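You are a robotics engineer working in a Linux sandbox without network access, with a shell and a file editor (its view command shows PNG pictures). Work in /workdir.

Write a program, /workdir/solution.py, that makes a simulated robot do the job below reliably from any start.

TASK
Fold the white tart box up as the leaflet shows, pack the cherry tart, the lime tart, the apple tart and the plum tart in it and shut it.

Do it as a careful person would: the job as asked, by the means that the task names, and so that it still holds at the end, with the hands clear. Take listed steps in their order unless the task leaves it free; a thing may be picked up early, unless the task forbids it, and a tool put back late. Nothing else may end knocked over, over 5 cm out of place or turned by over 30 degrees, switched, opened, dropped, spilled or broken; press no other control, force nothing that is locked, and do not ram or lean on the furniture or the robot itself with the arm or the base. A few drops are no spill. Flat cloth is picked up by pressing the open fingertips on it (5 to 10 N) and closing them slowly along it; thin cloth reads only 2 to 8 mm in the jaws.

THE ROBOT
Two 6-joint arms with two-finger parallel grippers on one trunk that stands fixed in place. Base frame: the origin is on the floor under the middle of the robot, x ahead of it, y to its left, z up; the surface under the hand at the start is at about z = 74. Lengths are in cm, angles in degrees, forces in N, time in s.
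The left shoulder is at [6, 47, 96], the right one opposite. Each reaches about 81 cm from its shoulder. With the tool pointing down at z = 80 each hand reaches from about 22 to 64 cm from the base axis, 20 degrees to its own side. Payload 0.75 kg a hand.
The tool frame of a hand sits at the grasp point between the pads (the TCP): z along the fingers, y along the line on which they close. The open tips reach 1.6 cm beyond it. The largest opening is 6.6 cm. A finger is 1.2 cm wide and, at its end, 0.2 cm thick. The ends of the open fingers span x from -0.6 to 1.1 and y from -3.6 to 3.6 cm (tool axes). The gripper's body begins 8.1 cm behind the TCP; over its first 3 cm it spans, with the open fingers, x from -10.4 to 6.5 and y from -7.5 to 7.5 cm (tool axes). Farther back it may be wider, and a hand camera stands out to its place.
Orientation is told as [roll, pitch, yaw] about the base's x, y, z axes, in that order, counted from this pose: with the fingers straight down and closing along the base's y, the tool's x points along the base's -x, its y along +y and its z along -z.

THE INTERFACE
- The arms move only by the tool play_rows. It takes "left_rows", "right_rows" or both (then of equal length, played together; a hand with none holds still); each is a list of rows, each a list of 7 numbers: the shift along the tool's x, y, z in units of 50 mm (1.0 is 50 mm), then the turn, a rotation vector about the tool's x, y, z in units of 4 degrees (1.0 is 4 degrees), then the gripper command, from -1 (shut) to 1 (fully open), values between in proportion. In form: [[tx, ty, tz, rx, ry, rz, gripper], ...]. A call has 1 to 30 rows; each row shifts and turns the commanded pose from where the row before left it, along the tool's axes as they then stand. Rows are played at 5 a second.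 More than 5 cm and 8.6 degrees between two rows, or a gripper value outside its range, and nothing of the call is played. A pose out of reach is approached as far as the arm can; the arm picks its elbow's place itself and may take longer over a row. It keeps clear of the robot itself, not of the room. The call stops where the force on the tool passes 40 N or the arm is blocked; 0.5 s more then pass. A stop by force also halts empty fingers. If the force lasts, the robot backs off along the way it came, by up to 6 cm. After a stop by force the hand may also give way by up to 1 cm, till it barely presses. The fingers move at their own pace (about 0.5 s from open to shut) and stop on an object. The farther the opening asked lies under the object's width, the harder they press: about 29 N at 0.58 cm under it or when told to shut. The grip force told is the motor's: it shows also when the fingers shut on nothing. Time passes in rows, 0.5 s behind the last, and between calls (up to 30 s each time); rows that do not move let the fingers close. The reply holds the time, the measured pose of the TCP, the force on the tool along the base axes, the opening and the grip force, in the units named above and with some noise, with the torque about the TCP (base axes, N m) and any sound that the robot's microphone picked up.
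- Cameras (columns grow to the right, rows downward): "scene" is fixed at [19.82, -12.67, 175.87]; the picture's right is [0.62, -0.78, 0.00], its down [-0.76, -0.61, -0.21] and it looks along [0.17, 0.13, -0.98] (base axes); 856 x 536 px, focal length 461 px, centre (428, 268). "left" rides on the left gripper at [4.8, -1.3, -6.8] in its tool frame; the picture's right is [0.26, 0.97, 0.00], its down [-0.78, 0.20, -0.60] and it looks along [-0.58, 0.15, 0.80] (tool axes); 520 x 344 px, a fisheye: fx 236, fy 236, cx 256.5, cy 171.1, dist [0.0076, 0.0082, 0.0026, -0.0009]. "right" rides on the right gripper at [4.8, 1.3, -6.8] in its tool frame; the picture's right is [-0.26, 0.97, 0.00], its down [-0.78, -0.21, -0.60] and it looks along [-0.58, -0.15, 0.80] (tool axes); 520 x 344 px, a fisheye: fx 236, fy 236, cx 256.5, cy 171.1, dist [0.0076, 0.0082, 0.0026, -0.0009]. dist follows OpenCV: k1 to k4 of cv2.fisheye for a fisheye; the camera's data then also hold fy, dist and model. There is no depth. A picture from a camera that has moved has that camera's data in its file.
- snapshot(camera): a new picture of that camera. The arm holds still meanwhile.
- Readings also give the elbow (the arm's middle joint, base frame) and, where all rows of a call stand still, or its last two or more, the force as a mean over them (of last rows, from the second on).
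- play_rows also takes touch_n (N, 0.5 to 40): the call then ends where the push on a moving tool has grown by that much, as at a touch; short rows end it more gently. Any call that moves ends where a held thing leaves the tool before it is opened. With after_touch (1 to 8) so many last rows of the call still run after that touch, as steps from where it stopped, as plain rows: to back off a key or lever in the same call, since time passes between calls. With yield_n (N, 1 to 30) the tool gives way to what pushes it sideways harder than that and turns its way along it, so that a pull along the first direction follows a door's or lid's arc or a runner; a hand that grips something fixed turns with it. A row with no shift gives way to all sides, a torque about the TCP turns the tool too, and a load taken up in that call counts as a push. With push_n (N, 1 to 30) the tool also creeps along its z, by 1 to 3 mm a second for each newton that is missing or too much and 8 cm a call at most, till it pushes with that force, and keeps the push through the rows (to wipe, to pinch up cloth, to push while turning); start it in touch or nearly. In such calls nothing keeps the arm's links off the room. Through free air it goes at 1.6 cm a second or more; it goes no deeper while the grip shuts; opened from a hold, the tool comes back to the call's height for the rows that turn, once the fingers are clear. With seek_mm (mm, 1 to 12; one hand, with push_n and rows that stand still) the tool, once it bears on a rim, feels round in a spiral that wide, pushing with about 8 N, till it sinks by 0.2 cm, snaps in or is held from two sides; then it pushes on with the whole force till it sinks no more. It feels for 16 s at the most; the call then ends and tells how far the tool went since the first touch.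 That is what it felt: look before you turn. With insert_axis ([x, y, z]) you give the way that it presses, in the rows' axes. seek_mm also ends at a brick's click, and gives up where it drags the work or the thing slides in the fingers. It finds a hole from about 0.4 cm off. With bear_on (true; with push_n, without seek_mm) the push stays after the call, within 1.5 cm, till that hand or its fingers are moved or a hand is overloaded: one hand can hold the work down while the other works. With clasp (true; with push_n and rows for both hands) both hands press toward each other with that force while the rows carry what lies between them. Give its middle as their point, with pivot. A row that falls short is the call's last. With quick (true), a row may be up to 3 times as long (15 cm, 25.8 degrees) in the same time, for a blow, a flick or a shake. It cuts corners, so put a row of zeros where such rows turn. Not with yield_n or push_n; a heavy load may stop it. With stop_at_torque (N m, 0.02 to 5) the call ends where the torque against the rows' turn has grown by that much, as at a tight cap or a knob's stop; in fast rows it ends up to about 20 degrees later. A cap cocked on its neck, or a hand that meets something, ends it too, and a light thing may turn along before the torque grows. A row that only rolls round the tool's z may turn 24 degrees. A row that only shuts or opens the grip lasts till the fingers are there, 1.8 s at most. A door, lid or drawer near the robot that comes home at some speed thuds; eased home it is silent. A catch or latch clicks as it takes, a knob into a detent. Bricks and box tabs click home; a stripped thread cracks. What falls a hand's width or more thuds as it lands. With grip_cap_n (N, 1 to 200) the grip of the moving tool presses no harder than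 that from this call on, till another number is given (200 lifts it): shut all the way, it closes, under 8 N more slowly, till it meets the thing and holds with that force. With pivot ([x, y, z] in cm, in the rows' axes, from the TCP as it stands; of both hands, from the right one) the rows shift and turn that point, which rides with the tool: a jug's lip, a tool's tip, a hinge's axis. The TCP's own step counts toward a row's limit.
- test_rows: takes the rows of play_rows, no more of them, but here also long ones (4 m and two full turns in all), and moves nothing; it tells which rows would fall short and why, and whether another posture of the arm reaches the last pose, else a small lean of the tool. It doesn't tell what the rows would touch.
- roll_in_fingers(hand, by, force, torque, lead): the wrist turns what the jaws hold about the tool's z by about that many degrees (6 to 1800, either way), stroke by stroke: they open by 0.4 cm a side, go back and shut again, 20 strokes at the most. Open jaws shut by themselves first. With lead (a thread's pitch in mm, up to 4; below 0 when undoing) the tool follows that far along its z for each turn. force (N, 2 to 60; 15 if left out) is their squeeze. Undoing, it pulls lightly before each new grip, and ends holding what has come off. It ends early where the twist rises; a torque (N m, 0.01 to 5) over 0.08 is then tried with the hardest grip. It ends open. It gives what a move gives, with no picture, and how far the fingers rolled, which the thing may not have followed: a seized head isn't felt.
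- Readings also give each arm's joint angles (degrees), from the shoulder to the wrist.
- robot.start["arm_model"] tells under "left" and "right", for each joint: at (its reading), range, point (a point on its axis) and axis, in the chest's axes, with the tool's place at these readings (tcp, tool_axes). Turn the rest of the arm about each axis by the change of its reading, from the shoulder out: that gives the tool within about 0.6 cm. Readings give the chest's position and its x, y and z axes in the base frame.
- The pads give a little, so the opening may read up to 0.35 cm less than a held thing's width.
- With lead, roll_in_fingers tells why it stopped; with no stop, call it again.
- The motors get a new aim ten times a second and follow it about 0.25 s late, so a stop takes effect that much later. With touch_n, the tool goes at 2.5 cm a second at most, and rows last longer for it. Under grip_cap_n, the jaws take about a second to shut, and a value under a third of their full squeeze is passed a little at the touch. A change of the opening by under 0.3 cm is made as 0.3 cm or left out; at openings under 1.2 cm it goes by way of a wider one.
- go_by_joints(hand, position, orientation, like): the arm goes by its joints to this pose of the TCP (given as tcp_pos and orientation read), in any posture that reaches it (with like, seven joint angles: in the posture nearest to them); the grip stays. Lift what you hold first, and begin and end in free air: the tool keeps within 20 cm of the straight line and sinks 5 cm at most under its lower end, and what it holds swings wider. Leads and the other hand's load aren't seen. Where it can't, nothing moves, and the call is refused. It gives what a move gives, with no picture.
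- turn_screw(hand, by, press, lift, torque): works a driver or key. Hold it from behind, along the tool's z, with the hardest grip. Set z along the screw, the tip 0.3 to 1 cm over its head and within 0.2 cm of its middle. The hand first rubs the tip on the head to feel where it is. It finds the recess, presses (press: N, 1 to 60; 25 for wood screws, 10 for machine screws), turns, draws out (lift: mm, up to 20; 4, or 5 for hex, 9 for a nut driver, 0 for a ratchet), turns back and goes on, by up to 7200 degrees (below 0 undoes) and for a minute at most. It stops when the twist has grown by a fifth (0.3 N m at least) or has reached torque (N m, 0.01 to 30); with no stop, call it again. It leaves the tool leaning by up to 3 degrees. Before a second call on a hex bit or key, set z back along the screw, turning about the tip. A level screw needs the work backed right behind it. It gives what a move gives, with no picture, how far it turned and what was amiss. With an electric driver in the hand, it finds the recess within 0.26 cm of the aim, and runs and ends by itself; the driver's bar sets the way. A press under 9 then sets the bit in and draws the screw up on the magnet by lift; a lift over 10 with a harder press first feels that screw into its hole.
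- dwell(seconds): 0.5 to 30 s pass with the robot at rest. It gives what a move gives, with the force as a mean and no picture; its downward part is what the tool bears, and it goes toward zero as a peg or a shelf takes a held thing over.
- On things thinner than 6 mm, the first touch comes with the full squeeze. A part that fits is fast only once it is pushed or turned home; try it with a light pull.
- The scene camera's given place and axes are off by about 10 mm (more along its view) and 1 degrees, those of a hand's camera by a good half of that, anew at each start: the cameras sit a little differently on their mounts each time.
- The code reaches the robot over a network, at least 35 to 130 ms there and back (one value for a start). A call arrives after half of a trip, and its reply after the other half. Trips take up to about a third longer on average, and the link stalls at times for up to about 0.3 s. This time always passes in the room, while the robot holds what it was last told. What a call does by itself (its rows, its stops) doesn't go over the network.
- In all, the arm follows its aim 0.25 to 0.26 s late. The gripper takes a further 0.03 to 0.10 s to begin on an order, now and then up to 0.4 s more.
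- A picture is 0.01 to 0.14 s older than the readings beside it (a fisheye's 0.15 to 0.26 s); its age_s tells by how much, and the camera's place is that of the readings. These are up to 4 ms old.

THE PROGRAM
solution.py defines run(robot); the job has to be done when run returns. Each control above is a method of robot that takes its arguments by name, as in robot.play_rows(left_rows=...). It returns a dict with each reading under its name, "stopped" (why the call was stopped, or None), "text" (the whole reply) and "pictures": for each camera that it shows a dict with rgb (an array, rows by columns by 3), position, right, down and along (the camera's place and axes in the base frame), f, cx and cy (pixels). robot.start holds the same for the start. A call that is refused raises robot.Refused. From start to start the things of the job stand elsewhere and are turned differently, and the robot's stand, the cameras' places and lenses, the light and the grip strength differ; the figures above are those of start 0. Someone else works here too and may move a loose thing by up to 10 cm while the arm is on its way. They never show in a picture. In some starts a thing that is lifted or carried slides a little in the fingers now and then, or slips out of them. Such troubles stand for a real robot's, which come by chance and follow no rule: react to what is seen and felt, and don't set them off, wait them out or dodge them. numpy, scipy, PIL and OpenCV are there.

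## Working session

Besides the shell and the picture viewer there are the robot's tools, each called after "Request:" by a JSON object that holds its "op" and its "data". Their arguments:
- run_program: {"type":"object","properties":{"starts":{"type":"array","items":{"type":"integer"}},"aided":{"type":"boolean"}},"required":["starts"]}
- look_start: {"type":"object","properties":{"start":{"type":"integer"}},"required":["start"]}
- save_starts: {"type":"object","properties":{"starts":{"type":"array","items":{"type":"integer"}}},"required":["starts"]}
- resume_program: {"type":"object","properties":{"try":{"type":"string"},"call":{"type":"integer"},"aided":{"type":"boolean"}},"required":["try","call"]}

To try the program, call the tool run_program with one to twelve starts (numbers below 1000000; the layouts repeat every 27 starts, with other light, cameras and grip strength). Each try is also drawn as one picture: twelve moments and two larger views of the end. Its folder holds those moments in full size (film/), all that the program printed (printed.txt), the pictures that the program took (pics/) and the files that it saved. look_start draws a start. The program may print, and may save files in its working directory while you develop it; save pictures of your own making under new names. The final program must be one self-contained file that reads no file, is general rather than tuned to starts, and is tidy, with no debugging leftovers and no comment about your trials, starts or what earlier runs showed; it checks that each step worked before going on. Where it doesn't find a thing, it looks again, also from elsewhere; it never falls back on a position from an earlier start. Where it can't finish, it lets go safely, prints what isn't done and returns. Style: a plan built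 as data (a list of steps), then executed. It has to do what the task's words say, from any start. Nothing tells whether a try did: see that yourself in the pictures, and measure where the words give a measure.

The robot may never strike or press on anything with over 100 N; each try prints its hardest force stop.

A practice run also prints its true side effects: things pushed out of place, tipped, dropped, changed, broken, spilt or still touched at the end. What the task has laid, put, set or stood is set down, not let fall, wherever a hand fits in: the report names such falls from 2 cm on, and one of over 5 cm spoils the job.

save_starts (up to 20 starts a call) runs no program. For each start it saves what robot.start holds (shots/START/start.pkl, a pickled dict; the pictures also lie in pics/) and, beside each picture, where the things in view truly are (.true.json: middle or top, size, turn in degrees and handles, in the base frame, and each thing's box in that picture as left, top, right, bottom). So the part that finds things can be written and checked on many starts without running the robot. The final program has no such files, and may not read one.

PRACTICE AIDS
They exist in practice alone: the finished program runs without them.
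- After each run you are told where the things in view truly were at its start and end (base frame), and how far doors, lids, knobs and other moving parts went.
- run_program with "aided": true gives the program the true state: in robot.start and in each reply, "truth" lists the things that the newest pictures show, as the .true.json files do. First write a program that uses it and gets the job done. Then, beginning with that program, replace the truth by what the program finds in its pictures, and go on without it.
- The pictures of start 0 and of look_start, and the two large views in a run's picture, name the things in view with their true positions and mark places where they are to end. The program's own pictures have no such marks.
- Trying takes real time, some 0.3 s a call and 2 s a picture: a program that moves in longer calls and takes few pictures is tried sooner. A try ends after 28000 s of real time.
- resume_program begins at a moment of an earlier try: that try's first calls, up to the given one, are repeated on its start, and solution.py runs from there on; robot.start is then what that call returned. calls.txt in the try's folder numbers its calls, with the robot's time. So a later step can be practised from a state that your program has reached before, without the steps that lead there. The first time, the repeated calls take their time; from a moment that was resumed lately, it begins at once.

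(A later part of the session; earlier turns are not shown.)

Request:
{"op": "run_program", "data": {"starts": [1154,1181,1139,1144,1158,1160,1149,1138,1136,1151,1135,1141], "aided": true}}

```text
start 1154: the program ran to its end; ended at 730 s after 473 calls; force stops 0; side effects: none; picture: runs/087_start1154/film.png
truly, at the start (base frame, cm): white tart box middle [49.4, 2.0, 74.1], turned -169.0 degrees; cherry tart middle [42.7, 28.0, 74.9], turned 85.0 degrees; white tart box inside top [49.4, 1.8, 74.3], turned -169.0 degrees; lime tart middle [42.7, -32.8, 74.9], turned -76.0 degrees; apple tart middle [53.8, 28.4, 74.9], turned 61.0 degrees; plum tart middle [63.2, -37.6, 74.9], turned -53.0 degrees; white tart box right front ear middle [36.9, 10.6, 74.1], turned to -0.0 degrees (shut 90.0, open 0.0); white tart box wall top middle [46.9, 15.4, 74.1], turned to -0.0 degrees (shut 90.0, open 0.0); white tart box right back ear middle [40.8, -10.5, 74.1], turned to 0.0 degrees (shut 90.0, open 0.0); white tart box inner wall middle [46.4, 18.2, 74.1], turned to -0.0 degrees (shut 90.0, open 0.0); white tart box front wall middle [47.4, 12.5, 74.1], turned to -0.0 degrees (shut 90.0, open 0.0); white tart box right side middle [38.8, 0.0, 74.1], turned to 0.0 degrees (shut 90.0, open 0.0); white tart box right lid wing middle [43.8, -20.7, 74.1], turned to 0.0 degrees (shut 90.0, open 0.0); white tart box back wall middle [51.3, -8.6, 74.1], turned to -0.0 degrees (shut 90.0, open 0.0); white tart box lid middle [53.2, -18.6, 74.1], turned to 0.0 degrees (shut 90.0, open 0.0); white tart box left front ear middle [57.9, 14.5, 74.1], turned to -0.0 degrees (shut 90.0, open 0.0)
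truly, at the end (base frame, cm): white tart box middle [41.6, 2.0, 74.1], turned -179.0 degrees; cherry tart middle [38.3, 5.0, 75.2], turned 26.0 degrees; white tart box inside top [41.6, 1.8, 74.3], turned -179.0 degrees; lime tart middle [38.2, -1.5, 75.2], turned -15.0 degrees; apple tart middle [44.8, 5.0, 75.2], turned -14.0 degrees; plum tart middle [62.0, -34.7, 74.9], turned -7.0 degrees; basket handle middle [65.0, -46.8, 80.6], turned 0.0 degrees; basket handle middle [65.0, -51.2, 80.6], turned 0.0 degrees; handle holder middle [65.0, -49.0, 75.1], turned 0.0 degrees; white tart box left lid wing middle [51.6, -19.1, 74.2], turned to 0.3 degrees (shut 90.0, open 0.0); white tart box lid flap middle [42.2, -28.7, 74.2], turned to 0.4 degrees (shut 90.0, open 0.0); white tart box lid middle [42.0, -19.0, 74.2], turned to -0.0 degrees (shut 90.0, open 0.0); tart box leaflet middle [81.1, -15.3, 87.3], turned -87.0 degrees; white tart box wall top middle [41.4, 9.8, 79.3], turned to 88.2 degrees (shut 90.0, open 0.0); hand wheel middle [45.3, 44.8, 75.7], turned -90.0 degrees; white tart box left back ear middle [47.1, -5.6, 76.7], turned to 93.2 degrees (shut 90.0, open 0.0)
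truly, parts that move: white tart box right front ear turns from 90 (shut) to 0 (open) degrees: -0 at the start, -13.6 to 172 on the way, 89.6 at the end; white tart box wall top turns from 90 (shut) to 0 (open) degrees: -0 at the start, -1 to 88.4 on the way, 88.2 at the end; white tart box right back ear turns from 90 (shut) to 0 (open) degrees: 0 at the start, -13.6 to 172 on the way, 92.3 at the end; white tart box inner wall turns from 90 (shut) to 0 (open) degrees: -0 at the start, -0 to 125.6 on the way, 91 at the end; white tart box front wall turns from 90 (shut) to 0 (open) degrees: -0 at the start, -0.2 to 91 on the way, 89.4 at the end; white tart box right side turns from 90 (shut) to 0 (open) degrees: 0 at the start, 0 to 141.2 on the way, 89.1 at the end; white tart box right lid wing turns from 90 (shut) to 0 (open) degrees: 0 at the start, 0 to 0.3 on the way, 0.2 at the end; white tart box back wall turns from 90 (shut) to 0 (open) degrees: -0 at the start, -0.5 to 0.4 on the way, 0 at the end
FAILED no way was found to set the plum tart in the box

start 1181: the program ran to its end; ended at 1032 s after 719 calls; force stops 0; side effects: none; picture: runs/087_start1181/film.png
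truly, at the start (base frame, cm): white tart box middle [49.4, 2.0, 74.1], turned -169.0 degrees; cherry tart middle [42.7, 28.0, 74.9], turned 85.0 degrees; white tart box inside top [49.4, 1.8, 74.3], turned -169.0 degrees; lime tart middle [42.7, -32.8, 74.9], turned -76.0 degrees; apple tart middle [53.8, 28.4, 74.9], turned 61.0 degrees; plum tart middle [63.2, -37.6, 74.9], turned -53.0 degrees; white tart box right back ear middle [40.8, -10.5, 74.1], turned to 0.0 degrees (shut 90.0, open 0.0); white tart box right lid wing middle [43.8, -20.7, 74.1], turned to 0.0 degrees (shut 90.0, open 0.0); white tart box back wall middle [51.3, -8.6, 74.1], turned to -0.0 degrees (shut 90.0, open 0.0); white tart box right side middle [38.8, 0.0, 74.1], turned to 0.0 degrees (shut 90.0, open 0.0); white tart box lid middle [53.2, -18.6, 74.1], turned to 0.0 degrees (shut 90.0, open 0.0); white tart box right front ear middle [36.9, 10.6, 74.1], turned to -0.0 degrees (shut 90.0, open 0.0); white tart box lid flap middle [55.0, -28.2, 74.1], turned to 0.0 degrees (shut 90.0, open 0.0); white tart box wall top middle [46.9, 15.4, 74.1], turned to -0.0 degrees (shut 90.0, open 0.0); white tart box front wall middle [47.4, 12.5, 74.1], turned to -0.0 degrees (shut 90.0, open 0.0); white tart box inner wall middle [46.4, 18.2, 74.1], turned to -0.0 degrees (shut 90.0, open 0.0)
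truly, at the end (base frame, cm): white tart box inside top [45.0, 2.4, 74.3], turned -178.0 degrees; white tart box wall top middle [44.7, 10.4, 79.3], turned to 88.6 degrees (shut 90.0, open 0.0); white tart box front wall middle [44.7, 10.8, 76.7], turned to 89.4 degrees (shut 90.0, open 0.0); white tart box inner wall middle [44.7, 10.0, 76.8], turned to 90.6 degrees (shut 90.0, open 0.0); white tart box lid flap middle [44.7, 9.6, 76.6], turned to 85.3 degrees (shut 90.0, open 0.0); white tart box lid middle [45.0, 1.9, 79.0], turned to 94.5 degrees (shut 90.0, open 0.0); white tart box right side middle [36.8, 2.2, 76.7], turned to 89.6 degrees (shut 90.0, open 0.0); white tart box right lid wing middle [37.3, 1.8, 77.0], turned to 90.1 degrees (shut 90.0, open 0.0); white tart box left side middle [53.2, 2.9, 76.7], turned to 89.6 degrees (shut 90.0, open 0.0); white tart box back wall middle [45.4, -5.7, 76.7], turned to 87.7 degrees (shut 90.0, open 0.0); hand wheel middle [45.3, 44.8, 75.7], turned -90.0 degrees; drain bung middle [56.8, 42.0, 77.1], turned -90.0 degrees; spindle holder middle [59.8, 42.0, 75.2], turned -90.0 degrees; press spindle middle [62.8, 42.0, 78.3], turned -90.0 degrees; pressing plate middle [59.8, 53.0, 79.5], turned -90.0 degrees; basket handle middle [65.0, -46.8, 80.6], turned 0.0 degrees
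truly, parts that move: white tart box right back ear turns from 90 (shut) to 0 (open) degrees: 0 at the start, -13.1 to 172 on the way, 89.6 at the end; white tart box right lid wing turns from 90 (shut) to 0 (open) degrees: 0 at the start, 0 to 159.5 on the way, 90.1 at the end; white tart box back wall turns from 90 (shut) to 0 (open) degrees: -0 at the start, -0.7 to 90.6 on the way, 87.7 at the end; white tart box right side turns from 90 (shut) to 0 (open) degrees: 0 at the start, 0 to 140.9 on the way, 89.6 at the end; white tart box lid turns from 90 (shut) to 0 (open) degrees: 0 at the start, -0.3 to 94.5 on the way, 94.5 at the end; white tart box right front ear turns from 90 (shut) to 0 (open) degrees: -0 at the start, -13.1 to 172 on the way, 89.6 at the end; white tart box lid flap turns from 90 (shut) to 0 (open) degrees: 0 at the start, 0 to 112.4 on the way, 85.3 at the end; white tart box wall top turns from 90 (shut) to 0 (open) degrees: -0 at the start, -0 to 90 on the way, 88.6 at the end

start 1139: the program ran to its end; ended at 1005 s after 665 calls; force stops 0; side effects: none; picture: runs/087_start1139/film.png
truly, at the start (base frame, cm): white tart box middle [49.7, 1.5, 74.1], turned 170.0 degrees; cherry tart middle [35.5, 21.9, 74.9], turned 87.0 degrees; white tart box inside top [49.7, 1.3, 74.3], turned 170.0 degrees; lime tart middle [37.5, -39.1, 74.9], turned 25.0 degrees; apple tart middle [33.4, 29.9, 74.9], turned 143.0 degrees; plum tart middle [57.5, -40.2, 74.9], turned 137.0 degrees; white tart box right front ear middle [41.0, 13.9, 74.1], turned to -0.0 degrees (shut 90.0, open 0.0); white tart box right side middle [39.2, 3.3, 74.1], turned to -0.0 degrees (shut 90.0, open 0.0); white tart box front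 wall middle [51.5, 12.0, 74.1], turned to -0.0 degrees (shut 90.0, open 0.0); white tart box right back ear middle [37.4, -7.2, 74.1], turned to 0.0 degrees (shut 90.0, open 0.0); white tart box wall top middle [52.0, 14.9, 74.1], turned to -0.0 degrees (shut 90.0, open 0.0); white tart box right lid wing middle [36.6, -17.8, 74.1], turned to 0.0 degrees (shut 90.0, open 0.0); white tart box inner wall middle [52.5, 17.7, 74.1], turned to -0.0 degrees (shut 90.0, open 0.0); white tart box lid middle [46.2, -19.2, 74.1], turned to 0.0 degrees (shut 90.0, open 0.0); white tart box back wall middle [47.9, -9.1, 74.1], turned to -0.0 degrees (shut 90.0, open 0.0); white tart box lid flap middle [44.5, -28.8, 74.1], turned to 0.0 degrees (shut 90.0, open 0.0)
truly, at the end (base frame, cm): white tart box wall top middle [39.7, 10.1, 79.3], turned to 88.9 degrees (shut 90.0, open 0.0); white tart box front wall middle [39.7, 10.4, 76.7], turned to 89.4 degrees (shut 90.0, open 0.0); white tart box inner wall middle [39.7, 9.7, 76.7], turned to 90.3 degrees (shut 90.0, open 0.0); white tart box lid middle [39.8, 1.5, 79.0], turned to 94.3 degrees (shut 90.0, open 0.0); white tart box right side middle [31.6, 2.1, 76.7], turned to 89.6 degrees (shut 90.0, open 0.0); white tart box right lid wing middle [32.1, 1.7, 77.0], turned to 89.9 degrees (shut 90.0, open 0.0); white tart box left side middle [47.9, 2.3, 76.7], turned to 89.6 degrees (shut 90.0, open 0.0); drain bung middle [51.8, 37.0, 77.1], turned -90.0 degrees; white tart box back wall middle [39.8, -6.0, 76.7], turned to 87.9 degrees (shut 90.0, open 0.0); spindle holder middle [54.8, 37.0, 75.2], turned -90.0 degrees; press spindle middle [57.8, 37.0, 78.3], turned -90.0 degrees; thumb nut middle [37.3, 50.5, 74.7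], turned -90.0 degrees; thumb nut middle [44.3, 50.5, 74.7], turned -90.0 degrees; pressing plate middle [54.8, 48.0, 79.5], turned -90.0 degrees; basket handle middle [60.0, -51.8, 80.6], turned 0.0 degrees; tart box leaflet middle [73.4, -19.4, 87.3], turned -92.0 degrees
truly, parts that move: white tart box right front ear turns from 90 (shut) to 0 (open) degrees: -0 at the start, -21.7 to 172 on the way, 89.6 at the end; white tart box right side turns from 90 (shut) to 0 (open) degrees: -0 at the start, -0 to 144.2 on the way, 89.6 at the end; white tart box front wall turns from 90 (shut) to 0 (open) degrees: -0 at the start, -0.6 to 90.6 on the way, 89.4 at the end; white tart box right back ear turns from 90 (shut) to 0 (open) degrees: 0 at the start, -21.7 to 172 on the way, 89.8 at the end; white tart box wall top turns from 90 (shut) to 0 (open) degrees: -0 at the start, -0 to 89.6 on the way, 88.9 at the end; white tart box right lid wing turns from 90 (shut) to 0 (open) degrees: 0 at the start, 0 to 159.1 on the way, 89.9 at the end; white tart box inner wall turns from 90 (shut) to 0 (open) degrees: -0 at the start, -0 to 128.1 on the way, 90.3 at the end; white tart box lid turns from 90 (shut) to 0 (open) degrees: 0 at the start, -0.6 to 94.3 on the way, 94.3 at the end

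start 1144: the program ran to its end; ended at 935 s after 613 calls; force stops 0; side effects: none; picture: runs/087_start1144/film.png
truly, at the start (base frame, cm): white tart box middle [39.6, -1.8, 74.1], turned -154.0 degrees; cherry tart middle [32.8, 33.5, 74.9], turned -168.0 degrees; white tart box inside top [39.7, -1.9, 74.3], turned -154.0 degrees; lime tart middle [35.7, -34.5, 74.9], turned -86.0 degrees; apple tart middle [44.4, 29.8, 74.9], turned 101.0 degrees; plum tart middle [55.6, -37.2, 74.9], turned 95.0 degrees; white tart box right back ear middle [34.6, -16.0, 74.1], turned to 0.0 degrees (shut 90.0, open 0.0); white tart box right side middle [30.0, -6.4, 74.1], turned to -0.0 degrees (shut 90.0, open 0.0); white tart box inner wall middle [32.5, 13.1, 74.1], turned to 0.0 degrees (shut 90.0, open 0.0); white tart box wall top middle [33.7, 10.5, 74.1], turned to -0.0 degrees (shut 90.0, open 0.0); white tart box back wall middle [44.3, -11.4, 74.1], turned to -0.0 degrees (shut 90.0, open 0.0); white tart box front wall middle [35.0, 7.9, 74.1], turned to -0.0 degrees (shut 90.0, open 0.0); white tart box right lid wing middle [40.1, -25.1, 74.1], turned to 0.0 degrees (shut 90.0, open 0.0); white tart box left front ear middle [44.6, 12.6, 74.1], turned to -0.0 degrees (shut 90.0, open 0.0); white tart box right front ear middle [25.3, 3.3, 74.1], turned to -0.0 degrees (shut 90.0, open 0.0); white tart box lid middle [48.6, -20.6, 74.1], turned to 0.0 degrees (shut 90.0, open 0.0)
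truly, at the end (base frame, cm): white tart box inside top [39.9, 3.0, 74.3], turned 180.0 degrees; white tart box wall top middle [40.0, 11.0, 79.3], turned to 89.8 degrees (shut 90.0, open 0.0); white tart box front wall middle [40.0, 11.3, 76.7], turned to 89.4 degrees (shut 90.0, open 0.0); white tart box inner wall middle [40.0, 10.6, 76.7], turned to 89.4 degrees (shut 90.0, open 0.0); white tart box lid middle [39.9, 2.5, 78.9], turned to 94.0 degrees (shut 90.0, open 0.0); white tart box right side middle [31.8, 3.2, 76.7], turned to 89.6 degrees (shut 90.0, open 0.0); white tart box right lid wing middle [32.2, 2.8, 76.9], turned to 88.1 degrees (shut 90.0, open 0.0); white tart box left side middle [48.1, 3.1, 76.7], turned to 89.6 degrees (shut 90.0, open 0.0); white tart box back wall middle [39.9, -5.1, 76.7], turned to 88.4 degrees (shut 90.0, open 0.0); drain bung middle [46.8, 42.0, 77.1], turned -90.0 degrees; press spindle middle [52.8, 42.0, 78.3], turned -90.0 degrees; spindle holder middle [49.8, 42.0, 75.2], turned -90.0 degrees; hand wheel middle [35.3, 44.8, 75.7], turned -90.0 degrees; pressing plate middle [49.8, 53.0, 79.5], turned -90.0 degrees; thumb nut middle [32.3, 55.5, 74.7], turned -90.0 degrees; basket handle middle [55.0, -46.8, 80.6], turned 0.0 degrees
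truly, parts that move: white tart box right back ear turns from 90 (shut) to 0 (open) degrees: 0 at the start, -17.2 to 172 on the way, 89.5 at the end; white tart box right side turns from 90 (shut) to 0 (open) degrees: -0 at the start, -0 to 142.6 on the way, 89.6 at the end; white tart box inner wall turns from 90 (shut) to 0 (open) degrees: 0 at the start, 0 to 123.6 on the way, 89.4 at the end; white tart box wall top turns from 90 (shut) to 0 (open) degrees: -0 at the start, -0 to 90.8 on the way, 89.8 at the end; white tart box back wall turns from 90 (shut) to 0 (open) degrees: -0 at the start, -0.9 to 90.6 on the way, 88.4 at the end; white tart box front wall turns from 90 (shut) to 0 (open) degrees: -0 at the start, -0.2 to 91.1 on the way, 89.4 at the end; white tart box right lid wing turns from 90 (shut) to 0 (open) degrees: 0 at the start, 0 to 156.6 on the way, 88.1 at the end; white tart box left front ear turns from 90 (shut) to 0 (open) degrees: -0 at the start, -13.5 to 172 on the way, 89.6 at the end

start 1158: the program ran to its end; ended at 884 s after 618 calls; force stops 0; side effects: none; picture: runs/087_start1158/film.png
truly, at the start (base frame, cm): white tart box middle [39.7, 4.5, 74.1], turned -155.0 degrees; cherry tart middle [34.2, 31.8, 74.9], turned 40.0 degrees; white tart box inside top [39.8, 4.4, 74.3], turned -155.0 degrees; lime tart middle [38.3, -34.2, 74.9], turned 37.0 degrees; apple tart middle [58.3, 23.2, 74.9], turned 109.0 degrees; plum tart middle [50.5, -33.8, 74.9], turned 125.0 degrees; white tart box right lid wing middle [39.9, -18.8, 74.1], turned to 0.0 degrees (shut 90.0, open 0.0); white tart box lid flap middle [52.6, -23.3, 74.1], turned to 0.0 degrees (shut 90.0, open 0.0); white tart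 box lid middle [48.5, -14.5, 74.1], turned to 0.0 degrees (shut 90.0, open 0.0); white tart box right back ear middle [34.5, -9.7, 74.1], turned to 0.0 degrees (shut 90.0, open 0.0); white tart box wall top middle [34.0, 16.9, 74.1], turned to -0.0 degrees (shut 90.0, open 0.0); white tart box front wall middle [35.2, 14.3, 74.1], turned to -0.0 degrees (shut 90.0, open 0.0); white tart box inner wall middle [32.8, 19.5, 74.1], turned to -0.0 degrees (shut 90.0, open 0.0); basket handle middle [55.0, -46.8, 80.6], turned 0.0 degrees; white tart box right front ear middle [25.5, 9.8, 74.1], turned to -0.0 degrees (shut 90.0, open 0.0); white tart box back wall middle [44.2, -5.2, 74.1], turned to -0.0 degrees (shut 90.0, open 0.0)
truly, at the end (base frame, cm): white tart box wall top middle [40.0, 10.2, 79.3], turned to 89.3 degrees (shut 90.0, open 0.0); white tart box front wall middle [40.0, 10.5, 76.7], turned to 89.4 degrees (shut 90.0, open 0.0); white tart box inner wall middle [40.0, 9.8, 76.7], turned to 89.9 degrees (shut 90.0, open 0.0); white tart box lid middle [40.2, 1.7, 78.9], turned to 93.6 degrees (shut 90.0, open 0.0); white tart box right side middle [32.0, 2.2, 76.7], turned to 89.6 degrees (shut 90.0, open 0.0); white tart box right lid wing middle [32.4, 1.8, 76.9], turned to 88.4 degrees (shut 90.0, open 0.0); white tart box left side middle [48.3, 2.4, 76.7], turned to 89.6 degrees (shut 90.0, open 0.0); white tart box back wall middle [40.3, -5.9, 76.7], turned to 88.9 degrees (shut 90.0, open 0.0); drain bung middle [46.8, 42.0, 77.1], turned -90.0 degrees; press spindle middle [52.8, 42.0, 78.3], turned -90.0 degrees; hand wheel middle [35.3, 44.8, 75.7], turned -90.0 degrees; spindle holder middle [49.8, 42.0, 75.2], turned -90.0 degrees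; pressing plate middle [49.8, 53.0, 79.5], turned -90.0 degrees; basket handle middle [55.0, -46.8, 80.6], turned 0.0 degrees; thumb nut middle [39.3, 55.5, 74.7], turned -90.0 degrees; thumb nut middle [32.3, 55.5, 74.7], turned -90.0 degrees
truly, parts that move: white tart box right lid wing turns from 90 (shut) to 0 (open) degrees: 0 at the start, 0 to 159 on the way, 88.4 at the end; white tart box lid flap turns from 90 (shut) to 0 (open) degrees: 0 at the start, 0 to 115.1 on the way, 86.4 at the end; white tart box lid turns from 90 (shut) to 0 (open) degrees: 0 at the start, -1.4 to 93.6 on the way, 93.6 at the end; white tart box right back ear turns from 90 (shut) to 0 (open) degrees: 0 at the start, -28.5 to 172 on the way, 90.5 at the end; white tart box wall top turns from 90 (shut) to 0 (open) degrees: -0 at the start, -0 to 90.6 on the way, 89.3 at the end; white tart box front wall turns from 90 (shut) to 0 (open) degrees: -0 at the start, -0.2 to 90.6 on the way, 89.4 at the end; white tart box inner wall turns from 90 (shut) to 0 (open) degrees: -0 at the start, -0 to 122 on the way, 89.9 at the end; white tart box right front ear turns from 90 (shut) to 0 (open) degrees: -0 at the start, -28.4 to 172 on the way, 89.6 at the end

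start 1160: the program ran to its end; ended at 987 s after 696 calls; force stops 0; side effects: none; picture: runs/087_start1160/film.png
truly, at the start (base frame, cm): white tart box middle [41.9, -0.5, 74.1], turned 158.0 degrees; cherry tart middle [40.4, 25.7, 74.9], turned 100.0 degrees; white tart box inside top [41.8, -0.6, 74.3], turned 158.0 degrees; lime tart middle [38.1, -38.6, 74.9], turned -127.0 degrees; apple tart middle [48.7, 24.2, 74.9], turned 91.0 degrees; plum tart middle [47.0, -37.2, 74.9], turned 24.0 degrees; white tart box right front ear middle [36.0, 13.5, 74.1], turned to -0.0 degrees (shut 90.0, open 0.0); white tart box right side middle [31.9, 3.6, 74.1], turned to -0.0 degrees (shut 90.0, open 0.0); white tart box front wall middle [45.9, 9.5, 74.1], turned to -0.0 degrees (shut 90.0, open 0.0); white tart box wall top middle [47.0, 12.1, 74.1], turned to -0.0 degrees (shut 90.0, open 0.0); white tart box inner wall middle [48.1, 14.8, 74.1], turned to -0.0 degrees (shut 90.0, open 0.0); white tart box right back ear middle [27.9, -6.3, 74.1], turned to 0.0 degrees (shut 90.0, open 0.0); white tart box back wall middle [37.8, -10.4, 74.1], turned to -0.0 degrees (shut 90.0, open 0.0); white tart box lid middle [34.0, -19.8, 74.1], turned to 0.0 degrees (shut 90.0, open 0.0); white tart box left front ear middle [55.8, 5.5, 74.1], turned to -0.0 degrees (shut 90.0, open 0.0); white tart box right lid wing middle [24.9, -16.5, 74.1], turned to 0.0 degrees (shut 90.0, open 0.0)
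truly, at the end (base frame, cm): white tart box inside top [40.1, 2.3, 74.3], turned 179.0 degrees; white tart box wall top middle [40.3, 10.4, 79.3], turned to 88.7 degrees (shut 90.0, open 0.0); white tart box front wall middle [40.3, 10.7, 76.7], turned to 89.4 degrees (shut 90.0, open 0.0); white tart box inner wall middle [40.3, 10.0, 76.7], turned to 90.5 degrees (shut 90.0, open 0.0); white tart box lid flap middle [40.3, 9.5, 76.6], turned to 85.2 degrees (shut 90.0, open 0.0); white tart box lid middle [40.1, 1.8, 79.0], turned to 94.5 degrees (shut 90.0, open 0.0); white tart box right side middle [31.9, 2.7, 76.7], turned to 89.6 degrees (shut 90.0, open 0.0); white tart box right lid wing middle [32.3, 2.2, 77.0], turned to 88.0 degrees (shut 90.0, open 0.0); drain bung middle [46.8, 37.0, 77.1], turned -90.0 degrees; white tart box left side middle [48.3, 2.3, 76.7], turned to 89.6 degrees (shut 90.0, open 0.0); hand wheel middle [35.3, 39.8, 75.7], turned -90.0 degrees; press spindle middle [52.8, 37.0, 78.3], turned -90.0 degrees; spindle holder middle [49.8, 37.0, 75.2], turned -90.0 degrees; white tart box back wall middle [39.9, -5.8, 76.7], turned to 87.7 degrees (shut 90.0, open 0.0); pressing plate middle [49.8, 48.0, 79.5], turned -90.0 degrees; basket handle middle [55.0, -51.8, 80.6], turned 0.0 degrees
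truly, parts that move: white tart box right front ear turns from 90 (shut) to 0 (open) degrees: -0 at the start, -23.3 to 172 on the way, 89.6 at the end; white tart box right side turns from 90 (shut) to 0 (open) degrees: -0 at the start, -0 to 144.7 on the way, 89.6 at the end; white tart box front wall turns from 90 (shut) to 0 (open) degrees: -0 at the start, -0.2 to 90.5 on the way, 89.4 at the end; white tart box wall top turns from 90 (shut) to 0 (open) degrees: -0 at the start, -0 to 90.2 on the way, 88.7 at the end; white tart box inner wall turns from 90 (shut) to 0 (open) degrees: -0 at the start, -0 to 124.6 on the way, 90.5 at the end; white tart box right back ear turns from 90 (shut) to 0 (open) degrees: 0 at the start, -23.2 to 172 on the way, 89.5 at the end; white tart box back wall turns from 90 (shut) to 0 (open) degrees: -0 at the start, -0.8 to 90.6 on the way, 87.7 at the end; white tart box lid turns from 90 (shut) to 0 (open) degrees: 0 at the start, -2.6 to 94.5 on the way, 94.5 at the end

start 1149: the program ran to its end; ended at 1047 s after 683 calls; force stops 0; side effects: none; picture: runs/087_start1149/film.png
truly, at the start (base frame, cm): white tart box middle [49.7, -3.7, 74.1], turned 6.0 degrees; cherry tart middle [39.1, 33.6, 74.9], turned 30.0 degrees; white tart box inside top [49.7, -3.5, 74.3], turned 6.0 degrees; lime tart middle [40.8, -38.2, 74.9], turned 103.0 degrees; apple tart middle [67.8, 30.1, 74.9], turned 135.0 degrees; plum tart middle [53.4, -34.6, 74.9], turned 103.0 degrees; white tart box left front ear middle [40.1, -15.4, 74.1], turned to -0.0 degrees (shut 90.0, open 0.0); white tart box left back ear middle [38.0, 5.9, 74.1], turned to 0.0 degrees (shut 90.0, open 0.0); white tart box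 left lid wing middle [38.0, 16.5, 74.1], turned to 0.0 degrees (shut 90.0, open 0.0); white tart box wall top middle [51.0, -17.2, 74.1], turned to -0.0 degrees (shut 90.0, open 0.0); white tart box inner wall middle [51.3, -20.1, 74.1], turned to 0.0 degrees (shut 90.0, open 0.0); white tart box front wall middle [50.7, -14.4, 74.1], turned to -0.0 degrees (shut 90.0, open 0.0); white tart box left side middle [39.0, -4.7, 74.1], turned to -0.0 degrees (shut 90.0, open 0.0); white tart box back wall middle [48.6, 7.0, 74.1], turned to -0.0 degrees (shut 90.0, open 0.0); white tart box lid middle [47.6, 17.1, 74.1], turned to 0.0 degrees (shut 90.0, open 0.0); white tart box lid flap middle [46.7, 26.8, 74.1], turned to 0.0 degrees (shut 90.0, open 0.0)
truly, at the end (base frame, cm): white tart box inside top [39.8, -2.6, 74.3], turned -1.0 degrees; white tart box wall top middle [39.7, -10.7, 79.3], turned to 89.4 degrees (shut 90.0, open 0.0); white tart box front wall middle [39.7, -11.0, 76.7], turned to 89.4 degrees (shut 90.0, open 0.0); white tart box inner wall middle [39.7, -10.3, 76.7], turned to 89.8 degrees (shut 90.0, open 0.0); white tart box lid middle [39.9, -2.1, 78.9], turned to 94.8 degrees (shut 90.0, open 0.0); white tart box left side middle [31.7, -2.7, 76.7], turned to 89.7 degrees (shut 90.0, open 0.0); white tart box left lid wing middle [32.1, -2.2, 76.9], turned to 89.4 degrees (shut 90.0, open 0.0); white tart box right side middle [48.0, -3.0, 76.7], turned to 89.7 degrees (shut 90.0, open 0.0); white tart box back wall middle [40.0, 5.4, 76.7], turned to 87.7 degrees (shut 90.0, open 0.0); hand wheel middle [40.3, 44.8, 75.7], turned -90.0 degrees; drain bung middle [51.8, 42.0, 77.1], turned -90.0 degrees; basket handle middle [60.0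, -46.8, 80.6], turned 0.0 degrees; spindle holder middle [54.8, 42.0, 75.2], turned -90.0 degrees; press spindle middle [57.8, 42.0, 78.3], turned -90.0 degrees; basket handle middle [60.0, -51.2, 80.6], turned 0.0 degrees; handle holder middle [60.0, -49.0, 75.1], turned 0.0 degrees
truly, parts that move: white tart box left front ear turns from 90 (shut) to 0 (open) degrees: -0 at the start, -15.3 to 172 on the way, 89.6 at the end; white tart box left back ear turns from 90 (shut) to 0 (open) degrees: 0 at the start, -15.3 to 172 on the way, 89.8 at the end; white tart box left lid wing turns from 90 (shut) to 0 (open) degrees: 0 at the start, 0 to 158.8 on the way, 89.4 at the end; white tart box wall top turns from 90 (shut) to 0 (open) degrees: -0 at the start, -0 to 90.9 on the way, 89.4 at the end; white tart box inner wall turns from 90 (shut) to 0 (open) degrees: 0 at the start, 0 to 123.7 on the way, 89.8 at the end; white tart box front wall turns from 90 (shut) to 0 (open) degrees: -0 at the start, -0.2 to 90.6 on the way, 89.4 at the end; white tart box left side turns from 90 (shut) to 0 (open) degrees: -0 at the start, -0 to 142 on the way, 89.7 at the end; white tart box back wall turns from 90 (shut) to 0 (open) degrees: -0 at the start, -0.7 to 90.6 on the way, 87.7 at the end

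start 1138: the program ran to its end; ended at 991 s after 654 calls; force stops 0; side effects: none; picture: runs/087_start1138/film.png
truly, at the start (base frame, cm): white tart box middle [43.7, -1.0, 74.1], turned 159.0 degrees; cherry tart middle [36.4, 21.4, 74.9], turned 28.0 degrees; white tart box inside top [43.6, -1.2, 74.3], turned 159.0 degrees; lime tart middle [37.1, -41.4, 74.9], turned -41.0 degrees; apple tart middle [61.9, 27.5, 74.9], turned 132.0 degrees; plum tart middle [54.0, -35.3, 74.9], turned 133.0 degrees; white tart box right front ear middle [37.5, 12.8, 74.1], turned to -0.0 degrees (shut 90.0, open 0.0); white tart box right side middle [33.7, 2.8, 74.1], turned to -0.0 degrees (shut 90.0, open 0.0); white tart box right lid wing middle [27.1, -17.5, 74.1], turned to 0.0 degrees (shut 90.0, open 0.0); white tart box lid middle [36.3, -20.6, 74.1], turned to 0.0 degrees (shut 90.0, open 0.0); white tart box right back ear middle [29.9, -7.2, 74.1], turned to 0.0 degrees (shut 90.0, open 0.0); white tart box back wall middle [39.9, -11.0, 74.1], turned to -0.0 degrees (shut 90.0, open 0.0); white tart box front wall middle [47.5, 9.0, 74.1], turned to -0.0 degrees (shut 90.0, open 0.0); white tart box wall top middle [48.5, 11.7, 74.1], turned to -0.0 degrees (shut 90.0, open 0.0); white tart box inner wall middle [49.5, 14.4, 74.1], turned to -0.0 degrees (shut 90.0, open 0.0); white tart box lid flap middle [32.8, -29.7, 74.1], turned to 0.0 degrees (shut 90.0, open 0.0)
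truly, at the end (base frame, cm): white tart box wall top middle [40.6, 10.7, 79.3], turned to 88.9 degrees (shut 90.0, open 0.0); white tart box front wall middle [40.6, 11.0, 76.7], turned to 89.4 degrees (shut 90.0, open 0.0); white tart box inner wall middle [40.6, 10.3, 76.7], turned to 90.3 degrees (shut 90.0, open 0.0); white tart box lid middle [40.5, 2.1, 78.9], turned to 94.8 degrees (shut 90.0, open 0.0); white tart box right side middle [32.3, 2.9, 76.7], turned to 89.7 degrees (shut 90.0, open 0.0); white tart box right lid wing middle [32.8, 2.5, 76.9], turned to 89.3 degrees (shut 90.0, open 0.0); white tart box left side middle [48.7, 2.7, 76.7], turned to 89.7 degrees (shut 90.0, open 0.0); press spindle middle [52.8, 37.0, 78.3], turned -90.0 degrees; hand wheel middle [35.3, 39.8, 75.7], turned -90.0 degrees; spindle holder middle [49.8, 37.0, 75.2], turned -90.0 degrees; white tart box back wall middle [40.4, -5.5, 76.7], turned to 87.7 degrees (shut 90.0, open 0.0); pressing plate middle [49.8, 48.0, 79.5], turned -90.0 degrees; thumb nut middle [39.3, 50.5, 74.7], turned -90.0 degrees; thumb nut middle [32.3, 50.5, 74.7], turned -90.0 degrees; basket handle middle [55.0, -51.8, 80.6], turned 0.0 degrees
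truly, parts that move: white tart box right front ear turns from 90 (shut) to 0 (open) degrees: -0 at the start, -27.9 to 172 on the way, 89.6 at the end; white tart box right side turns from 90 (shut) to 0 (open) degrees: -0 at the start, -0 to 146.9 on the way, 89.7 at the end; white tart box right lid wing turns from 90 (shut) to 0 (open) degrees: 0 at the start, 0 to 158.7 on the way, 89.3 at the end; white tart box lid turns from 90 (shut) to 0 (open) degrees: 0 at the start, -0.3 to 94.8 on the way, 94.8 at the end; white tart box right back ear turns from 90 (shut) to 0 (open) degrees: 0 at the start, -27.9 to 172 on the way, 89.6 at the end; white tart box back wall turns from 90 (shut) to 0 (open) degrees: -0 at the start, -1 to 90.6 on the way, 87.7 at the end; white tart box front wall turns from 90 (shut) to 0 (open) degrees: -0 at the start, -0.2 to 90.8 on the way, 89.4 at the end; white tart box wall top turns from 90 (shut) to 0 (open) degrees: -0 at the start, -0 to 90.2 on the way, 88.9 at the end

start 1136: the program ran to its end; ended at 929 s after 616 calls; force stops 0; side effects: none; picture: runs/087_start1136/film.png
truly, at the start (base frame, cm): white tart box middle [48.3, 7.0, 74.1], turned 149.0 degrees; cherry tart middle [48.7, 32.5, 74.9], turned 16.0 degrees; white tart box inside top [48.2, 6.9, 74.3], turned 149.0 degrees; lime tart middle [35.6, -31.1, 74.9], turned 121.0 degrees; apple tart middle [61.1, 36.8, 74.9], turned 121.0 degrees; plum tart middle [62.8, -27.5, 74.9], turned -142.0 degrees; white tart box lid middle [37.6, -11.0, 74.1], turned to 0.0 degrees (shut 90.0, open 0.0); white tart box left lid wing middle [45.7, -16.2, 74.1], turned to 0.0 degrees (shut 90.0, open 0.0); white tart box lid flap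 middle [32.6, -19.3, 74.1], turned to 0.0 degrees (shut 90.0, open 0.0); white tart box right lid wing middle [29.1, -6.3, 74.1], turned to 0.0 degrees (shut 90.0, open 0.0); white tart box back wall middle [42.8, -2.2, 74.1], turned to -0.0 degrees (shut 90.0, open 0.0); white tart box left back ear middle [52.0, -7.7, 74.1], turned to 0.0 degrees (shut 90.0, open 0.0); white tart box right side middle [39.1, 12.5, 74.1], turned to -0.0 degrees (shut 90.0, open 0.0); white tart box right back ear middle [33.6, 3.3, 74.1], turned to 0.0 degrees (shut 90.0, open 0.0); white tart box right front ear middle [44.6, 21.7, 74.1], turned to -0.0 degrees (shut 90.0, open 0.0); white tart box left side middle [57.5, 1.5, 74.1], turned to -0.0 degrees (shut 90.0, open 0.0)
truly, at the end (base frame, cm): white tart box inside top [39.7, 2.8, 74.3], turned -179.0 degrees; white tart box wall top middle [39.5, 10.8, 79.3], turned to 89.0 degrees (shut 90.0, open 0.0); white tart box front wall middle [39.5, 11.1, 76.7], turned to 89.4 degrees (shut 90.0, open 0.0); white tart box inner wall middle [39.5, 10.4, 76.7], turned to 90.2 degrees (shut 90.0, open 0.0); white tart box lid flap middle [39.5, 10.0, 76.5], turned to 85.1 degrees (shut 90.0, open 0.0); white tart box lid middle [39.7, 2.2, 78.9], turned to 94.6 degrees (shut 90.0, open 0.0); white tart box right side middle [31.5, 2.8, 76.7], turned to 89.7 degrees (shut 90.0, open 0.0); white tart box right lid wing middle [32.0, 2.3, 76.9], turned to 90.3 degrees (shut 90.0, open 0.0); white tart box left side middle [47.8, 3.1, 76.7], turned to 89.7 degrees (shut 90.0, open 0.0); white tart box left lid wing middle [47.4, 2.6, 76.9], turned to 89.9 degrees (shut 90.0, open 0.0); white tart box back wall middle [39.8, -5.3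, 76.7], turned to 87.8 degrees (shut 90.0, open 0.0); drain bung middle [51.8, 47.0, 77.1], turned -90.0 degrees; hand wheel middle [40.3, 49.8, 75.7], turned -90.0 degrees; spindle holder middle [54.8, 47.0, 75.2], turned -90.0 degrees; press spindle middle [57.8, 47.0, 78.3], turned -90.0 degrees; basket handle middle [60.0, -41.8, 80.6], turned 0.0 degrees
truly, parts that move: white tart box lid turns from 90 (shut) to 0 (open) degrees: 0 at the start, -0.3 to 94.6 on the way, 94.6 at the end; white tart box left lid wing turns from 90 (shut) to 0 (open) degrees: 0 at the start, 0 to 158.7 on the way, 89.9 at the end; white tart box lid flap turns from 90 (shut) to 0 (open) degrees: 0 at the start, 0 to 119.6 on the way, 85.1 at the end; white tart box right lid wing turns from 90 (shut) to 0 (open) degrees: 0 at the start, 0 to 161.7 on the way, 90.3 at the end; white tart box back wall turns from 90 (shut) to 0 (open) degrees: -0 at the start, -1.1 to 90.6 on the way, 87.8 at the end; white tart box left back ear turns from 90 (shut) to 0 (open) degrees: 0 at the start, -15.8 to 172 on the way, 91.1 at the end; white tart box right side turns from 90 (shut) to 0 (open) degrees: -0 at the start, -0 to 142.3 on the way, 89.7 at the end; white tart box right back ear turns from 90 (shut) to 0 (open) degrees: 0 at the start, -16.6 to 172 on the way, 91.1 at the end
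Trying again to make room round the blank: the lime tart is not under the hand

start 1151: the program ran to its end; ended at 978 s after 650 calls; force stops 1, the hardest at 40 N; side effects: none; picture: runs/087_start1151/film.png
truly, at the start (base frame, cm): white tart box middle [44.5, 0.0, 74.1], turned 155.0 degrees; cherry tart middle [48.8, 28.7, 74.9], turned -80.0 degrees; white tart box inside top [44.4, -0.1, 74.3], turned 155.0 degrees; lime tart middle [54.1, -28.2, 74.9], turned -105.0 degrees; apple tart middle [65.3, 17.1, 74.9], turned 54.0 degrees; plum tart middle [65.5, -23.4, 74.9], turned -49.0 degrees; white tart box right front ear middle [39.2, 14.2, 74.1], turned to -0.0 degrees (shut 90.0, open 0.0); white tart box right side middle [34.7, 4.5, 74.1], turned to -0.0 degrees (shut 90.0, open 0.0); white tart box front wall middle [48.9, 9.8, 74.1], turned to -0.0 degrees (shut 90.0, open 0.0); white tart box wall top middle [50.1, 12.4, 74.1], turned to -0.0 degrees (shut 90.0, open 0.0); white tart box right back ear middle [30.3, -5.3, 74.1], turned to 0.0 degrees (shut 90.0, open 0.0); white tart box inner wall middle [51.3, 15.0, 74.1], turned to -0.0 degrees (shut 90.0, open 0.0); white tart box back wall middle [40.0, -9.7, 74.1], turned to -0.0 degrees (shut 90.0, open 0.0); basket handle middle [60.0, -51.2, 80.6], turned 0.0 degrees; white tart box left front ear middle [58.7, 5.4, 74.1], turned to -0.0 degrees (shut 90.0, open 0.0); napkin middle [63.8, -83.2, 76.6], its own corners [[56.2, -76.3, 74.0], [67.1, -89.5, 74.0], [73.6, -83.6, 74.0], [75.7, -78.0, 74.9]], 24% lying open
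truly, at the end (base frame, cm): white tart box inside top [39.7, 2.7, 74.3], turned -179.0 degrees; white tart box wall top middle [39.5, 10.8, 79.3], turned to 88.9 degrees (shut 90.0, open 0.0); white tart box front wall middle [39.5, 11.1, 76.7], turned to 89.4 degrees (shut 90.0, open 0.0); white tart box inner wall middle [39.5, 10.4, 76.7], turned to 90.3 degrees (shut 90.0, open 0.0); white tart box lid flap middle [39.6, 10.0, 76.5], turned to 85.9 degrees (shut 90.0, open 0.0); white tart box lid middle [39.8, 2.3, 78.9], turned to 94.0 degrees (shut 90.0, open 0.0); white tart box right side middle [31.6, 2.7, 76.7], turned to 89.6 degrees (shut 90.0, open 0.0); white tart box right lid wing middle [32.0, 2.3, 76.9], turned to 88.9 degrees (shut 90.0, open 0.0); white tart box left side middle [47.9, 3.1, 76.7], turned to 89.6 degrees (shut 90.0, open 0.0); white tart box back wall middle [39.9, -5.3, 76.7], turned to 88.5 degrees (shut 90.0, open 0.0); hand wheel middle [40.3, 44.8, 75.7], turned -90.0 degrees; drain bung middle [51.8, 42.0, 77.1], turned -90.0 degrees; spindle holder middle [54.8, 42.0, 75.2], turned -90.0 degrees; press spindle middle [57.8, 42.0, 78.3], turned -90.0 degrees; thumb nut middle [37.3, 55.5, 74.7], turned -90.0 degrees; thumb nut middle [44.3, 55.5, 74.7], turned -90.0 degrees
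truly, parts that move: white tart box right front ear turns from 90 (shut) to 0 (open) degrees: -0 at the start, -16.9 to 172 on the way, 89.6 at the end; white tart box right side turns from 90 (shut) to 0 (open) degrees: -0 at the start, -0 to 142.4 on the way, 89.6 at the end; white tart box front wall turns from 90 (shut) to 0 (open) degrees: -0 at the start, -0.2 to 91.4 on the way, 89.4 at the end; white tart box wall top turns from 90 (shut) to 0 (open) degrees: -0 at the start, -0 to 90.3 on the way, 88.9 at the end; white tart box right back ear turns from 90 (shut) to 0 (open) degrees: 0 at the start, -16.8 to 172 on the way, 90.2 at the end; white tart box inner wall turns from 90 (shut) to 0 (open) degrees: -0 at the start, -0 to 122.8 on the way, 90.3 at the end; white tart box back wall turns from 90 (shut) to 0 (open) degrees: -0 at the start, -1.2 to 90.6 on the way, 88.5 at the end; white tart box left front ear turns from 90 (shut) to 0 (open) degrees: -0 at the start, -13.9 to 172 on the way, 89.6 at the end
Trying again to fold up the near side: stopped in row 1 (left hand): the force on the tool passed its limit at 40 N (the readings are from after the stop); the commanded pose is now the measured one
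Trying again to pack the plum tart: the plum tart is not under the hand

start 1135: the program ran to its end; ended at 719 s after 487 calls; force stops 0; side effects: none; picture: runs/087_start1135/film.png
truly, at the start (base frame, cm): white tart box middle [46.0, -3.2, 74.1], turned 167.0 degrees; cherry tart middle [38.0, 24.3, 74.9], turned -160.0 degrees; white tart box inside top [45.9, -3.4, 74.3], turned 167.0 degrees; lime tart middle [34.4, -39.6, 74.9], turned -102.0 degrees; apple tart middle [49.5, 24.5, 74.9], turned -151.0 degrees; plum tart middle [70.4, -31.1, 74.9], turned 100.0 degrees; white tart box right back ear middle [33.2, -11.3, 74.1], turned to 0.0 degrees (shut 90.0, open 0.0); white tart box right lid wing middle [31.9, -21.8, 74.1], turned to 0.0 degrees (shut 90.0, open 0.0); white tart box back wall middle [43.6, -13.7, 74.1], turned to -0.0 degrees (shut 90.0, open 0.0); white tart box lid middle [41.4, -23.6, 74.1], turned to 0.0 degrees (shut 90.0, open 0.0); white tart box right side middle [35.5, -0.9, 74.1], turned to -0.0 degrees (shut 90.0, open 0.0); white tart box right front ear middle [37.9, 9.6, 74.1], turned to -0.0 degrees (shut 90.0, open 0.0); white tart box lid flap middle [39.3, -33.1, 74.1], turned to 0.0 degrees (shut 90.0, open 0.0); white tart box left back ear middle [54.1, -15.9, 74.1], turned to 0.0 degrees (shut 90.0, open 0.0); white tart box left lid wing middle [50.8, -26.0, 74.1], turned to 0.0 degrees (shut 90.0, open 0.0); white tart box left side middle [56.4, -5.5, 74.1], turned to -0.0 degrees (shut 90.0, open 0.0)
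truly, at the end (base frame, cm): white tart box middle [40.9, 3.1, 74.1], turned -178.0 degrees; cherry tart middle [37.3, 6.0, 75.2], turned 144.0 degrees; white tart box inside top [40.9, 2.9, 74.3], turned -178.0 degrees; lime tart middle [37.7, -0.2, 75.2], turned -10.0 degrees; apple tart middle [43.8, 6.0, 75.2], turned 136.0 degrees; plum tart middle [62.9, -33.2, 74.9], turned 98.0 degrees; basket handle middle [60.0, -46.8, 80.6], turned 0.0 degrees; basket handle middle [60.0, -51.2, 80.6], turned 0.0 degrees; handle holder middle [60.0, -49.0, 75.1], turned 0.0 degrees; white tart box left lid wing middle [51.4, -17.8, 74.2], turned to 0.3 degrees (shut 90.0, open 0.0); white tart box lid flap middle [42.2, -27.6, 74.2], turned to 0.4 degrees (shut 90.0, open 0.0); white tart box lid middle [41.8, -17.8, 74.2], turned to -0.0 degrees (shut 90.0, open 0.0); hand wheel middle [40.3, 44.8, 75.7], turned -90.0 degrees; white tart box wall top middle [40.6, 10.9, 79.3], turned to 88.5 degrees (shut 90.0, open 0.0); white tart box front wall middle [40.5, 11.3, 76.7], turned to 89.4 degrees (shut 90.0, open 0.0); white tart box inner wall middle [40.6, 10.5, 76.8], turned to 90.7 degrees (shut 90.0, open 0.0)
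truly, parts that move: white tart box right back ear turns from 90 (shut) to 0 (open) degrees: 0 at the start, -18.7 to 172 on the way, 93.7 at the end; white tart box right lid wing turns from 90 (shut) to 0 (open) degrees: 0 at the start, 0 to 0.4 on the way, 0.4 at the end; white tart box back wall turns from 90 (shut) to 0 (open) degrees: -0 at the start, -1.1 to 0.5 on the way, 0 at the end; white tart box lid turns from 90 (shut) to 0 (open) degrees: 0 at the start, -0.3 to 0 on the way, -0 at the end; white tart box right side turns from 90 (shut) to 0 (open) degrees: -0 at the start, -0 to 143.1 on the way, 89.1 at the end; white tart box right front ear turns from 90 (shut) to 0 (open) degrees: -0 at the start, -18.7 to 172 on the way, 89.6 at the end; white tart box lid flap turns from 90 (shut) to 0 (open) degrees: 0 at the start, 0 to 0.5 on the way, 0.4 at the end; white tart box left back ear turns from 90 (shut) to 0 (open) degrees: 0 at the start, -21.2 to 172 on the way, 91.7 at the end
FAILED no way was found to set the plum tart in the box

start 1141: the program ran to its end; ended at 1043 s after 716 calls; force stops 0; side effects: none; picture: runs/087_start1141/film.png
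truly, at the start (base frame, cm): white tart box middle [49.1, 1.5, 74.1], turned 171.0 degrees; cherry tart middle [37.7, 22.0, 74.9], turned -145.0 degrees; white tart box inside top [49.0, 1.3, 74.3], turned 171.0 degrees; lime tart middle [40.4, -37.6, 74.9], turned 73.0 degrees; apple tart middle [57.6, 30.4, 74.9], turned -31.0 degrees; plum tart middle [59.3, -31.4, 74.9], turned -135.0 degrees; white tart box lid flap middle [44.5, -28.8, 74.1], turned to 0.0 degrees (shut 90.0, open 0.0); white tart box lid middle [46.0, -19.2, 74.1], turned to 0.0 degrees (shut 90.0, open 0.0); white tart box right lid wing middle [36.4, -18.1, 74.1], turned to 0.0 degrees (shut 90.0, open 0.0); white tart box left lid wing middle [55.5, -20.9, 74.1], turned to 0.0 degrees (shut 90.0, open 0.0); white tart box back wall middle [47.5, -9.1, 74.1], turned to -0.0 degrees (shut 90.0, open 0.0); basket handle middle [60.0, -46.8, 80.6], turned 0.0 degrees; white tart box right back ear middle [36.9, -7.5, 74.1], turned to 0.0 degrees (shut 90.0, open 0.0); white tart box left back ear middle [58.1, -10.6, 74.1], turned to 0.0 degrees (shut 90.0, open 0.0); white tart box right front ear middle [40.1, 13.7, 74.1], turned to -0.0 degrees (shut 90.0, open 0.0); basket handle middle [60.0, -51.2, 80.6], turned 0.0 degrees
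truly, at the end (base frame, cm): white tart box inside top [39.8, 2.1, 74.3], turned -178.0 degrees; white tart box wall top middle [39.6, 10.1, 79.3], turned to 90.0 degrees (shut 90.0, open 0.0); white tart box front wall middle [39.6, 10.5, 76.7], turned to 89.4 degrees (shut 90.0, open 0.0); white tart box inner wall middle [39.6, 9.8, 76.7], turned to 89.2 degrees (shut 90.0, open 0.0); white tart box lid flap middle [39.6, 9.3, 76.5], turned to 85.0 degrees (shut 90.0, open 0.0); white tart box lid middle [39.9, 1.6, 78.9], turned to 94.7 degrees (shut 90.0, open 0.0); white tart box right side middle [31.7, 2.0, 76.7], turned to 89.7 degrees (shut 90.0, open 0.0); white tart box right lid wing middle [32.1, 1.6, 76.9], turned to 88.7 degrees (shut 90.0, open 0.0); white tart box left side middle [48.0, 2.5, 76.7], turned to 89.7 degrees (shut 90.0, open 0.0); white tart box back wall middle [40.1, -6.0, 76.7], turned to 87.7 degrees (shut 90.0, open 0.0); drain bung middle [51.8, 42.0, 77.1], turned -90.0 degrees; spindle holder middle [54.8, 42.0, 75.2], turned -90.0 degrees; press spindle middle [57.8, 42.0, 78.3], turned -90.0 degrees; pressing plate middle [54.8, 53.0, 79.5], turned -90.0 degrees; basket handle middle [60.0, -46.8, 80.6], turned 0.0 degrees; basket handle middle [60.0, -51.2, 80.6], turned 0.0 degrees
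truly, parts that move: white tart box lid flap turns from 90 (shut) to 0 (open) degrees: 0 at the start, 0 to 111.5 on the way, 85 at the end; white tart box lid turns from 90 (shut) to 0 (open) degrees: 0 at the start, -0.3 to 94.7 on the way, 94.7 at the end; white tart box right lid wing turns from 90 (shut) to 0 (open) degrees: 0 at the start, 0 to 160.6 on the way, 88.7 at the end; white tart box left lid wing turns from 90 (shut) to 0 (open) degrees: 0 at the start, 0 to 165 on the way, 94.6 at the end; white tart box back wall turns from 90 (shut) to 0 (open) degrees: -0 at the start, -1.1 to 90.6 on the way, 87.7 at the end; white tart box right back ear turns from 90 (shut) to 0 (open) degrees: 0 at the start, -25 to 172 on the way, 89.6 at the end; white tart box left back ear turns from 90 (shut) to 0 (open) degrees: 0 at the start, -15.8 to 172 on the way, 89.6 at the end; white tart box right front ear turns from 90 (shut) to 0 (open) degrees: -0 at the start, -25.1 to 172 on the way, 89.6 at the end
Trying again to pack the plum tart: the plum tart is not under the hand
```

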